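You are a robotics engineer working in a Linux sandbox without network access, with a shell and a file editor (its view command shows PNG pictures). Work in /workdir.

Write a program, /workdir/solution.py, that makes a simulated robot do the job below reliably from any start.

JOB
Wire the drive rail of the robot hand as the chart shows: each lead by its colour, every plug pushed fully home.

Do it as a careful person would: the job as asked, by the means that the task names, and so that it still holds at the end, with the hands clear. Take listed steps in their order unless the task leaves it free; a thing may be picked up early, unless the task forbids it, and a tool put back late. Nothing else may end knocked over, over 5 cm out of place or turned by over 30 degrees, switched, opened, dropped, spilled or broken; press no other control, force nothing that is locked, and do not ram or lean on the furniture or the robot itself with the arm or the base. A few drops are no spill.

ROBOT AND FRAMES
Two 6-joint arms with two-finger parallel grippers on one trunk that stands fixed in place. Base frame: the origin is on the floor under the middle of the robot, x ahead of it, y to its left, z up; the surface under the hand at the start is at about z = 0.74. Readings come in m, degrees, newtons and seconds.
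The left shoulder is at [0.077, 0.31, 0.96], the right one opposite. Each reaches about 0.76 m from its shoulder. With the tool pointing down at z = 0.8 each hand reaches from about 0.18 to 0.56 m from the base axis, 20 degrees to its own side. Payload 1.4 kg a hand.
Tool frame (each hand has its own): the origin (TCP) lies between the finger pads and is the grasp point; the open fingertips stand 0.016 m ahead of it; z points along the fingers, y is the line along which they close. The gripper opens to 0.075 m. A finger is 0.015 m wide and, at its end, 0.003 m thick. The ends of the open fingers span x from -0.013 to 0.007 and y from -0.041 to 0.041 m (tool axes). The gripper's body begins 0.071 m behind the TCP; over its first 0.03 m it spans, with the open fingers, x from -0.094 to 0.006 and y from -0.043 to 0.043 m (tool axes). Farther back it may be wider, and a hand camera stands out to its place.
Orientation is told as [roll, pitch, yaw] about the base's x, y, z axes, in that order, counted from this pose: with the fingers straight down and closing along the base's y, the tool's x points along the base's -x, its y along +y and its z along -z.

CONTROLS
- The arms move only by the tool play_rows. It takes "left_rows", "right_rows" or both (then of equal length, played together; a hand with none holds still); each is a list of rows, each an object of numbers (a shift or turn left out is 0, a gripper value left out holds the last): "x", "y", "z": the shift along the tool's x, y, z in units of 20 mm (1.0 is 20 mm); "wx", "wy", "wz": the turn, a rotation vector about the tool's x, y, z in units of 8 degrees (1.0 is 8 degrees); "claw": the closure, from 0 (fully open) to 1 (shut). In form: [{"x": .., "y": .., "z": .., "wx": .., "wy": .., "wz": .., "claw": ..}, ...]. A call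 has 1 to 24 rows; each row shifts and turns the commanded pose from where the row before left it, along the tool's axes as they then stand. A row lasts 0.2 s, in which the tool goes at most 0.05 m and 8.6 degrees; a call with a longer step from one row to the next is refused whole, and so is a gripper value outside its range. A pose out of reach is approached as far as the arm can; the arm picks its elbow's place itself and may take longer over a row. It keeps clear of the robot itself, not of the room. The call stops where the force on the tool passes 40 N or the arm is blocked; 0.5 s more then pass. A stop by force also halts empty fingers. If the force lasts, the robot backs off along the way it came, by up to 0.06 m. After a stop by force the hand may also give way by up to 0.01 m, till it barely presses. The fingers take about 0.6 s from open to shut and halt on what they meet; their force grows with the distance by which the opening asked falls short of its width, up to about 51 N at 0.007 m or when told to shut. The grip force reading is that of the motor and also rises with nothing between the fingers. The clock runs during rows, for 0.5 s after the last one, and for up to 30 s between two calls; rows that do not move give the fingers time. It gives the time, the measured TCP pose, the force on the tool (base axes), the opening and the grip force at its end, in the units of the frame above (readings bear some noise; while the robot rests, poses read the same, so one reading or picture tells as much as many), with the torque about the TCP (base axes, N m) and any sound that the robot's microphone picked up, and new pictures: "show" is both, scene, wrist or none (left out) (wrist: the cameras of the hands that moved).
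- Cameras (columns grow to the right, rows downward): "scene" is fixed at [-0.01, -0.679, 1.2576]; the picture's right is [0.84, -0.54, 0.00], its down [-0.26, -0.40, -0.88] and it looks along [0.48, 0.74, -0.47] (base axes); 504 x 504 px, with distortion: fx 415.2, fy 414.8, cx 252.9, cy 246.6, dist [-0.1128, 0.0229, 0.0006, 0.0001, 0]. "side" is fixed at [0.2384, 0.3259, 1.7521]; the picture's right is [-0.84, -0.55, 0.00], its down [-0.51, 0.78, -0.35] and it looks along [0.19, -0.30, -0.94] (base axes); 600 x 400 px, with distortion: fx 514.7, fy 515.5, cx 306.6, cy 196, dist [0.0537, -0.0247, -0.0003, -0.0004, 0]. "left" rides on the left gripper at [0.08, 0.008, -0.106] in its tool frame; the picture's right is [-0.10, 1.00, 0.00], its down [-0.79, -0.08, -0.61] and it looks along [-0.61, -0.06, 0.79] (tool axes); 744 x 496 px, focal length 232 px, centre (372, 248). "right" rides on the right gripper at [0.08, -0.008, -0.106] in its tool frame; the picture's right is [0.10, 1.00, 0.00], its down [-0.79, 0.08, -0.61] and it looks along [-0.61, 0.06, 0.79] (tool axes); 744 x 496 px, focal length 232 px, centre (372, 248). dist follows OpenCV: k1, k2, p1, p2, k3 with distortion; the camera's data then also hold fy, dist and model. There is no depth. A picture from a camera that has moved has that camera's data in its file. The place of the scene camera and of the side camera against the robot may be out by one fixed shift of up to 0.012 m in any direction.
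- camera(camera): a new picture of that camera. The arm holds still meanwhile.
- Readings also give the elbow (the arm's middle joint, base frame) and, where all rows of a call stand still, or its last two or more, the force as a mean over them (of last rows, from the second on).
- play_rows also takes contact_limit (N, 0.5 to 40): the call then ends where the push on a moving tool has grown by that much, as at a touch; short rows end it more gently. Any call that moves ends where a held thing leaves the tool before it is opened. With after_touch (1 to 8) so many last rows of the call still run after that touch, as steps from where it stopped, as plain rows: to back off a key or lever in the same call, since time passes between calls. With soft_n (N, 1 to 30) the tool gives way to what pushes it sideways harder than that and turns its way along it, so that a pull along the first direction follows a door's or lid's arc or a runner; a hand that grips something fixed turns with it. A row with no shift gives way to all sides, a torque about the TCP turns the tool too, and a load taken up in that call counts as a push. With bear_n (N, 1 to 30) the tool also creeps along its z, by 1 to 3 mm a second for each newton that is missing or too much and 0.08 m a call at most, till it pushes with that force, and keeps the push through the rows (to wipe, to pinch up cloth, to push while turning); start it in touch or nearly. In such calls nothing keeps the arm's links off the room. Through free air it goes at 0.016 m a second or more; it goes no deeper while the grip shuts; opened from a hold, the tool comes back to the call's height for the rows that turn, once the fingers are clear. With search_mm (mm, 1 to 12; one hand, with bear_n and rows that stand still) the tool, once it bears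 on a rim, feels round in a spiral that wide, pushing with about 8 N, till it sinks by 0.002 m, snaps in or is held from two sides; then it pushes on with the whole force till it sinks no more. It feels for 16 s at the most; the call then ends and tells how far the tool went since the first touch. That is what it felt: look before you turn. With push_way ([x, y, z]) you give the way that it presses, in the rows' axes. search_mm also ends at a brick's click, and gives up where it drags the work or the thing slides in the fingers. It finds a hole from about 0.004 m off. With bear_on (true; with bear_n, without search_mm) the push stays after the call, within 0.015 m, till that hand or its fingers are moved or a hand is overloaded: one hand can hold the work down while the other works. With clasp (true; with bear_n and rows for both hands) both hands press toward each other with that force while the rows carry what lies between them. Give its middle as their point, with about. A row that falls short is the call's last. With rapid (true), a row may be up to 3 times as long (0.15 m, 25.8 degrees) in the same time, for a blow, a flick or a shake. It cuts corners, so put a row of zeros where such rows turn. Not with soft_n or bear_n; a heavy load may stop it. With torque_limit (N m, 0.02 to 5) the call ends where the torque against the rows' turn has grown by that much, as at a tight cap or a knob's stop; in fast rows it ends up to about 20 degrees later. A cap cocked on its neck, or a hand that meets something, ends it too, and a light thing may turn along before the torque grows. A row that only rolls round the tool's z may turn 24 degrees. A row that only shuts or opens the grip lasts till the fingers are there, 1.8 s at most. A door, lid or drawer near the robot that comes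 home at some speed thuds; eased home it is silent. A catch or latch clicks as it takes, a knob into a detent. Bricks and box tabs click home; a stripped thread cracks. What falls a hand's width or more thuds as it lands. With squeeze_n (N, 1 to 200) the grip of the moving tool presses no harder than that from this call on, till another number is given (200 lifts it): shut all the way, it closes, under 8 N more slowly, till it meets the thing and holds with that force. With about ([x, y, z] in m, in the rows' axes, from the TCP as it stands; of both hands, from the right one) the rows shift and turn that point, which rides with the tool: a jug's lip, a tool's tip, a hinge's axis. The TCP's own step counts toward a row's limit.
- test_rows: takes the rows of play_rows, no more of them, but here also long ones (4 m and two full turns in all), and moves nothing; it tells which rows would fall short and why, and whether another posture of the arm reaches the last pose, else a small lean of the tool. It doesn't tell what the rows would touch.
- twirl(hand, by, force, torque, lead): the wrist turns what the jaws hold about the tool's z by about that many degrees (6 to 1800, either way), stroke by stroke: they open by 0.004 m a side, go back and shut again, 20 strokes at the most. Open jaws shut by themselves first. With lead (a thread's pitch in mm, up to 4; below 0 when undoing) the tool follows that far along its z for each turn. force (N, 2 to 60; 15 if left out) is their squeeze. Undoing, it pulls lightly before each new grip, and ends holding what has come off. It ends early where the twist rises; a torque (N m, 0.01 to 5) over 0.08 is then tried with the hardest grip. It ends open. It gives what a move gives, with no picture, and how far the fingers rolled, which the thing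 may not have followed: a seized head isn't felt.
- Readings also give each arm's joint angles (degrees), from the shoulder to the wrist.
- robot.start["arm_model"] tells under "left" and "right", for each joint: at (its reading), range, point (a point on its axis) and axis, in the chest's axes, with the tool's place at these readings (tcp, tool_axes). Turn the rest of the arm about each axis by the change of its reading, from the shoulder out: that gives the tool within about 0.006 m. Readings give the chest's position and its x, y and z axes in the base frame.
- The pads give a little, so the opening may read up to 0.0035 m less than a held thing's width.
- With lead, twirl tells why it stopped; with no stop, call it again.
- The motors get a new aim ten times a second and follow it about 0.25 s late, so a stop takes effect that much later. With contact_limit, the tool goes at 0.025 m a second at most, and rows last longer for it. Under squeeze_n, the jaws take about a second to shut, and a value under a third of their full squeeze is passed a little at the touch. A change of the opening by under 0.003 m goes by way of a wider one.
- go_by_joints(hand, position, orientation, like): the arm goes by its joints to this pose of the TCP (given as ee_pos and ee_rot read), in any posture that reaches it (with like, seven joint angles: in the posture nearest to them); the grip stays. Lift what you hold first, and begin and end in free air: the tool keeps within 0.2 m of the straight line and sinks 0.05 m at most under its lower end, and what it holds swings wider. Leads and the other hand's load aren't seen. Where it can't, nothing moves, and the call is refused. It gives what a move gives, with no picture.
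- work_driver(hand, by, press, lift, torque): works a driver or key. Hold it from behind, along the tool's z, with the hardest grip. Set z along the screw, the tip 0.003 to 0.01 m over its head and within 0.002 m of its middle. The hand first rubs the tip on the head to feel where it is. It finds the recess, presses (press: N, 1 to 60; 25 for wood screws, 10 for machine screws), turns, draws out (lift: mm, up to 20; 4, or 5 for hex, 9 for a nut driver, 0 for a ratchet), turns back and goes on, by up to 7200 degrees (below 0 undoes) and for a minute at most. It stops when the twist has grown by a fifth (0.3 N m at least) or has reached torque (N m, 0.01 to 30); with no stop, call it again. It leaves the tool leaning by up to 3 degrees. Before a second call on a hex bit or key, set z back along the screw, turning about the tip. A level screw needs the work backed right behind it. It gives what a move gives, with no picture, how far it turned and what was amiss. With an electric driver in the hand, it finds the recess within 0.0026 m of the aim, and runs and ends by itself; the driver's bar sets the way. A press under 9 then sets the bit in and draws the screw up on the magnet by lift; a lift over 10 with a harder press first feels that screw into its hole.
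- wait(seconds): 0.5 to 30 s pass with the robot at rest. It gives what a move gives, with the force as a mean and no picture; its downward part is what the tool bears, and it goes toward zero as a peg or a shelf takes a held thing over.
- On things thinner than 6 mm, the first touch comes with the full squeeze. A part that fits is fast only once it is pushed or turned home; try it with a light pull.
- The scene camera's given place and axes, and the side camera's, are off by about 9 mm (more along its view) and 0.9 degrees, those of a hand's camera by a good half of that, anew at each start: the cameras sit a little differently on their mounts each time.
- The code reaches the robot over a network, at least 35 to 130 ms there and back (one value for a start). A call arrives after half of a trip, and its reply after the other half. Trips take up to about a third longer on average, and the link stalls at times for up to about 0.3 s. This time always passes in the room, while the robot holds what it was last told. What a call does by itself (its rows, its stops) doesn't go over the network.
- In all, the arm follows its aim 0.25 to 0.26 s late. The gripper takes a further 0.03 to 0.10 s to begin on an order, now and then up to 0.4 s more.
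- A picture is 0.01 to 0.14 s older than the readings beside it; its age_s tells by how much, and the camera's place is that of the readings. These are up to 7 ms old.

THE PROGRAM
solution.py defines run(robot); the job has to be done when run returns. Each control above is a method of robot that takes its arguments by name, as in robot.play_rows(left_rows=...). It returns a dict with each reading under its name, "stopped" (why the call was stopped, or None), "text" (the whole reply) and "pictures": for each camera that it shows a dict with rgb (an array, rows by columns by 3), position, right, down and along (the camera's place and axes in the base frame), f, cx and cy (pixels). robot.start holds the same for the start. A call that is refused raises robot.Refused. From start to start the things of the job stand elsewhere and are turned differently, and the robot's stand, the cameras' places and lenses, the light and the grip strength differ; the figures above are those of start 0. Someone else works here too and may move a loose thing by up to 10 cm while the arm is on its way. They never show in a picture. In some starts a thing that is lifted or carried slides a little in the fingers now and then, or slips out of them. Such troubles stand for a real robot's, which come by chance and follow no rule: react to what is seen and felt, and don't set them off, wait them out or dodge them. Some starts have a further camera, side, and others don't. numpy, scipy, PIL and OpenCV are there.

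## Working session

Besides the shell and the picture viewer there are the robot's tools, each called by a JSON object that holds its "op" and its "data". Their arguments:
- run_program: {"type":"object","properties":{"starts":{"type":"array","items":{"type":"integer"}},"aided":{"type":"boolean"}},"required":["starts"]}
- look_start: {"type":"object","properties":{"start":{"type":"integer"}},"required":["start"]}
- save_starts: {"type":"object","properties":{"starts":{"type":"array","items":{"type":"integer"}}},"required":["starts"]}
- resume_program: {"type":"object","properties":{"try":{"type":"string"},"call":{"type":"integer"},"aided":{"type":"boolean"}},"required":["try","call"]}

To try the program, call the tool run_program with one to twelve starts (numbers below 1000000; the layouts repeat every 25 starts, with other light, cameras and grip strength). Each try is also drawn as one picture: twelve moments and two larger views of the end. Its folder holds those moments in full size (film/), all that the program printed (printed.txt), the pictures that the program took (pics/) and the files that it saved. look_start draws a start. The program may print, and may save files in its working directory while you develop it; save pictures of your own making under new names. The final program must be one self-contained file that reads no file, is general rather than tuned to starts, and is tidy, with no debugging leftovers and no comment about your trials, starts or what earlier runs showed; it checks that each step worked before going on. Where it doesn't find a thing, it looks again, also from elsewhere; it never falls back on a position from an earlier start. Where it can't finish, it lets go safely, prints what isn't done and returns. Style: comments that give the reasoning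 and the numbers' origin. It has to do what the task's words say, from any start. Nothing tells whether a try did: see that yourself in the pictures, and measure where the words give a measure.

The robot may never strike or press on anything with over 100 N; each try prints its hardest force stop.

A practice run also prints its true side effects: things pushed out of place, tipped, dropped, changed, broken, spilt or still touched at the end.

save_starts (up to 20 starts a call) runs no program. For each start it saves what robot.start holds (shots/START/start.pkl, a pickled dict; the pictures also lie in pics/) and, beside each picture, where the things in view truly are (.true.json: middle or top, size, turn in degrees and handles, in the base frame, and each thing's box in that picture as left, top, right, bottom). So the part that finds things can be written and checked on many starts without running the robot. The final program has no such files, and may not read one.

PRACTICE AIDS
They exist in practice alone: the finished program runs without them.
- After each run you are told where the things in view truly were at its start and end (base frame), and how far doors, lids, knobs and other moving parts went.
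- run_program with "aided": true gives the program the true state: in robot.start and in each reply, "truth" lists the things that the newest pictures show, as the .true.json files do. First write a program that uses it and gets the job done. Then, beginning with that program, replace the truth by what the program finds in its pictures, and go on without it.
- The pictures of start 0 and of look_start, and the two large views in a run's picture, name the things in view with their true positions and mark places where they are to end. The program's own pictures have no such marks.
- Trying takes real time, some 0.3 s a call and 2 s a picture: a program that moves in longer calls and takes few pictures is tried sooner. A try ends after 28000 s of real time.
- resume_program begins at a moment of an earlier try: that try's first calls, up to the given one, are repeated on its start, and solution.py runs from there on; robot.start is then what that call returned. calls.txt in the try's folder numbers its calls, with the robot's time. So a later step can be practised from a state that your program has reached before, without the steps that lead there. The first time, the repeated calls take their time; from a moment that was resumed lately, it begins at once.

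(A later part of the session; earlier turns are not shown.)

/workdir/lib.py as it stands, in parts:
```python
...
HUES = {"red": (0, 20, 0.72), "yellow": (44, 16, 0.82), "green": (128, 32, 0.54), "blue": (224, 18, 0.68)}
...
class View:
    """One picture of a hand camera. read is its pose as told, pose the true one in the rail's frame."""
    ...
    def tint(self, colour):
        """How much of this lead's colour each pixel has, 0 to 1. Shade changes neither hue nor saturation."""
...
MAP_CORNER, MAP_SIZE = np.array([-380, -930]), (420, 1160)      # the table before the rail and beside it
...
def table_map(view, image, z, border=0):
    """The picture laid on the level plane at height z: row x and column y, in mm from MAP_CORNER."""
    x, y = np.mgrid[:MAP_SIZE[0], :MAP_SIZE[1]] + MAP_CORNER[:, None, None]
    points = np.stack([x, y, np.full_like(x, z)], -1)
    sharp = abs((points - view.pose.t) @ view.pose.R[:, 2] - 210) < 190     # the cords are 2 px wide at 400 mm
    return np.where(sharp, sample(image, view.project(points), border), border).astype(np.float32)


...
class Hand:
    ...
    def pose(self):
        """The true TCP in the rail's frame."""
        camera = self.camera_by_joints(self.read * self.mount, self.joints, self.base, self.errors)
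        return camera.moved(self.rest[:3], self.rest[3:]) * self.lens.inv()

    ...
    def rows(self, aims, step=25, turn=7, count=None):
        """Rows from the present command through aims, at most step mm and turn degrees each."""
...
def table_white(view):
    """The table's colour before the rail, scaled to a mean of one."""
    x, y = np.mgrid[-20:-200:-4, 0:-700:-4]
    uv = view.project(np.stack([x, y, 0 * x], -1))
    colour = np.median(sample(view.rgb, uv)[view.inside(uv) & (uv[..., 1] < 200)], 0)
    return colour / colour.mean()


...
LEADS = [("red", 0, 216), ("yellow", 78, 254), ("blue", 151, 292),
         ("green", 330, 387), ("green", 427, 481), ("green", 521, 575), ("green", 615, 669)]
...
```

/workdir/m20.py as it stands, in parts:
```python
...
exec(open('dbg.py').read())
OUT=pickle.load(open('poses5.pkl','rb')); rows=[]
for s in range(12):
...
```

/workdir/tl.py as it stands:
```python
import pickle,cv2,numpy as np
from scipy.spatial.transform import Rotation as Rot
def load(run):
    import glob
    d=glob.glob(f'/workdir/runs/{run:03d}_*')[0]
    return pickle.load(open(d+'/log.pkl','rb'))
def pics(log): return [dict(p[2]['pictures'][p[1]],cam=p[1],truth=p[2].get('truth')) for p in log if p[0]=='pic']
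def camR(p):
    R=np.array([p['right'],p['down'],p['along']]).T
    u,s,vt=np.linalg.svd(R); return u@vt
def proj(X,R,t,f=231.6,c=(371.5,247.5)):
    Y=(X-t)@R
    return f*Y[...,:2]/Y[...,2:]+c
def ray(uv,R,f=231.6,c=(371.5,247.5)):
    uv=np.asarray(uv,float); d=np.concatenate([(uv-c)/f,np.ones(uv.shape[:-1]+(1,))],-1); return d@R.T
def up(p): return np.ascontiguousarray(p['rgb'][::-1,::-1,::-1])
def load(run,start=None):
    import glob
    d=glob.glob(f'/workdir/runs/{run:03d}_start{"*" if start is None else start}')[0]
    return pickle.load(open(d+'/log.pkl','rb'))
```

```bash
cd /workdir && cat > m21.py <<'E'
from lib import *
import tl,pickle,time
exec(open('dbg.py').read())
OUT=pickle.load(open('poses5.pkl','rb')); rows=[]
for s in range(12):
    P=tl.pics(tl.load(5,s)); acc=0; wt=0
    for k in range(8):
        v=View(P[k]); v.pose=OUT[s][k]; w=table_white(v); v=View(P[k],w); v.pose=OUT[s][k]
        fing=cv2.dilate(np.float32((v.grey<.5*np.median(v.grey[:150]))&(np.mgrid[:496,:744][0]>200)&(np.max([v.tint(c) for c in HUES],0)<.2)),np.ones((5,5)))
        im=np.stack([table_map(v,np.ascontiguousarray(v.rgb[...,c]),4) for c in (2,1,0)],-1)
        x,y=np.mgrid[:MAP_SIZE[0],:MAP_SIZE[1]]+MAP_CORNER[:,None,None]
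        d=np.sqrt((x-v.pose.t[0])**2+(y-v.pose.t[1])**2+v.pose.t[2]**2)
        ww=np.maximum(table_map(v,1-fing,4),1e-4*table_map(v,fing*0+1,4))*(200/d)**12+1e-15
        acc=acc+im*ww[...,None]; wt=wt+ww
    im=np.clip((acc/wt[...,None]/255)**.75*280,0,255).astype(np.uint8)
    for c,a,b in LEADS:
        col=dict(red=(0,0,255),yellow=(0,255,255),blue=(255,0,0),green=(0,255,0))[c]
        for u in (a,b): cv2.rectangle(im,(int(-u-MAP_CORNER[1]-6),380-26),(int(-u-MAP_CORNER[1]+6),380),col,1)
    im=im[::-1,::-1][20:390,60:1060].copy(); cv2.putText(im,str(s),(8,30),0,1,(255,255,255),2)
    rows.append(im)
cv2.imwrite('v/a.png',cv2.resize(np.vstack([np.hstack(rows[i:i+2]) for i in range(0,12,2)]),None,fx=.8,fy=.8,interpolation=cv2.INTER_AREA))
E
python3 m21.py
```

```text
(no output)
```

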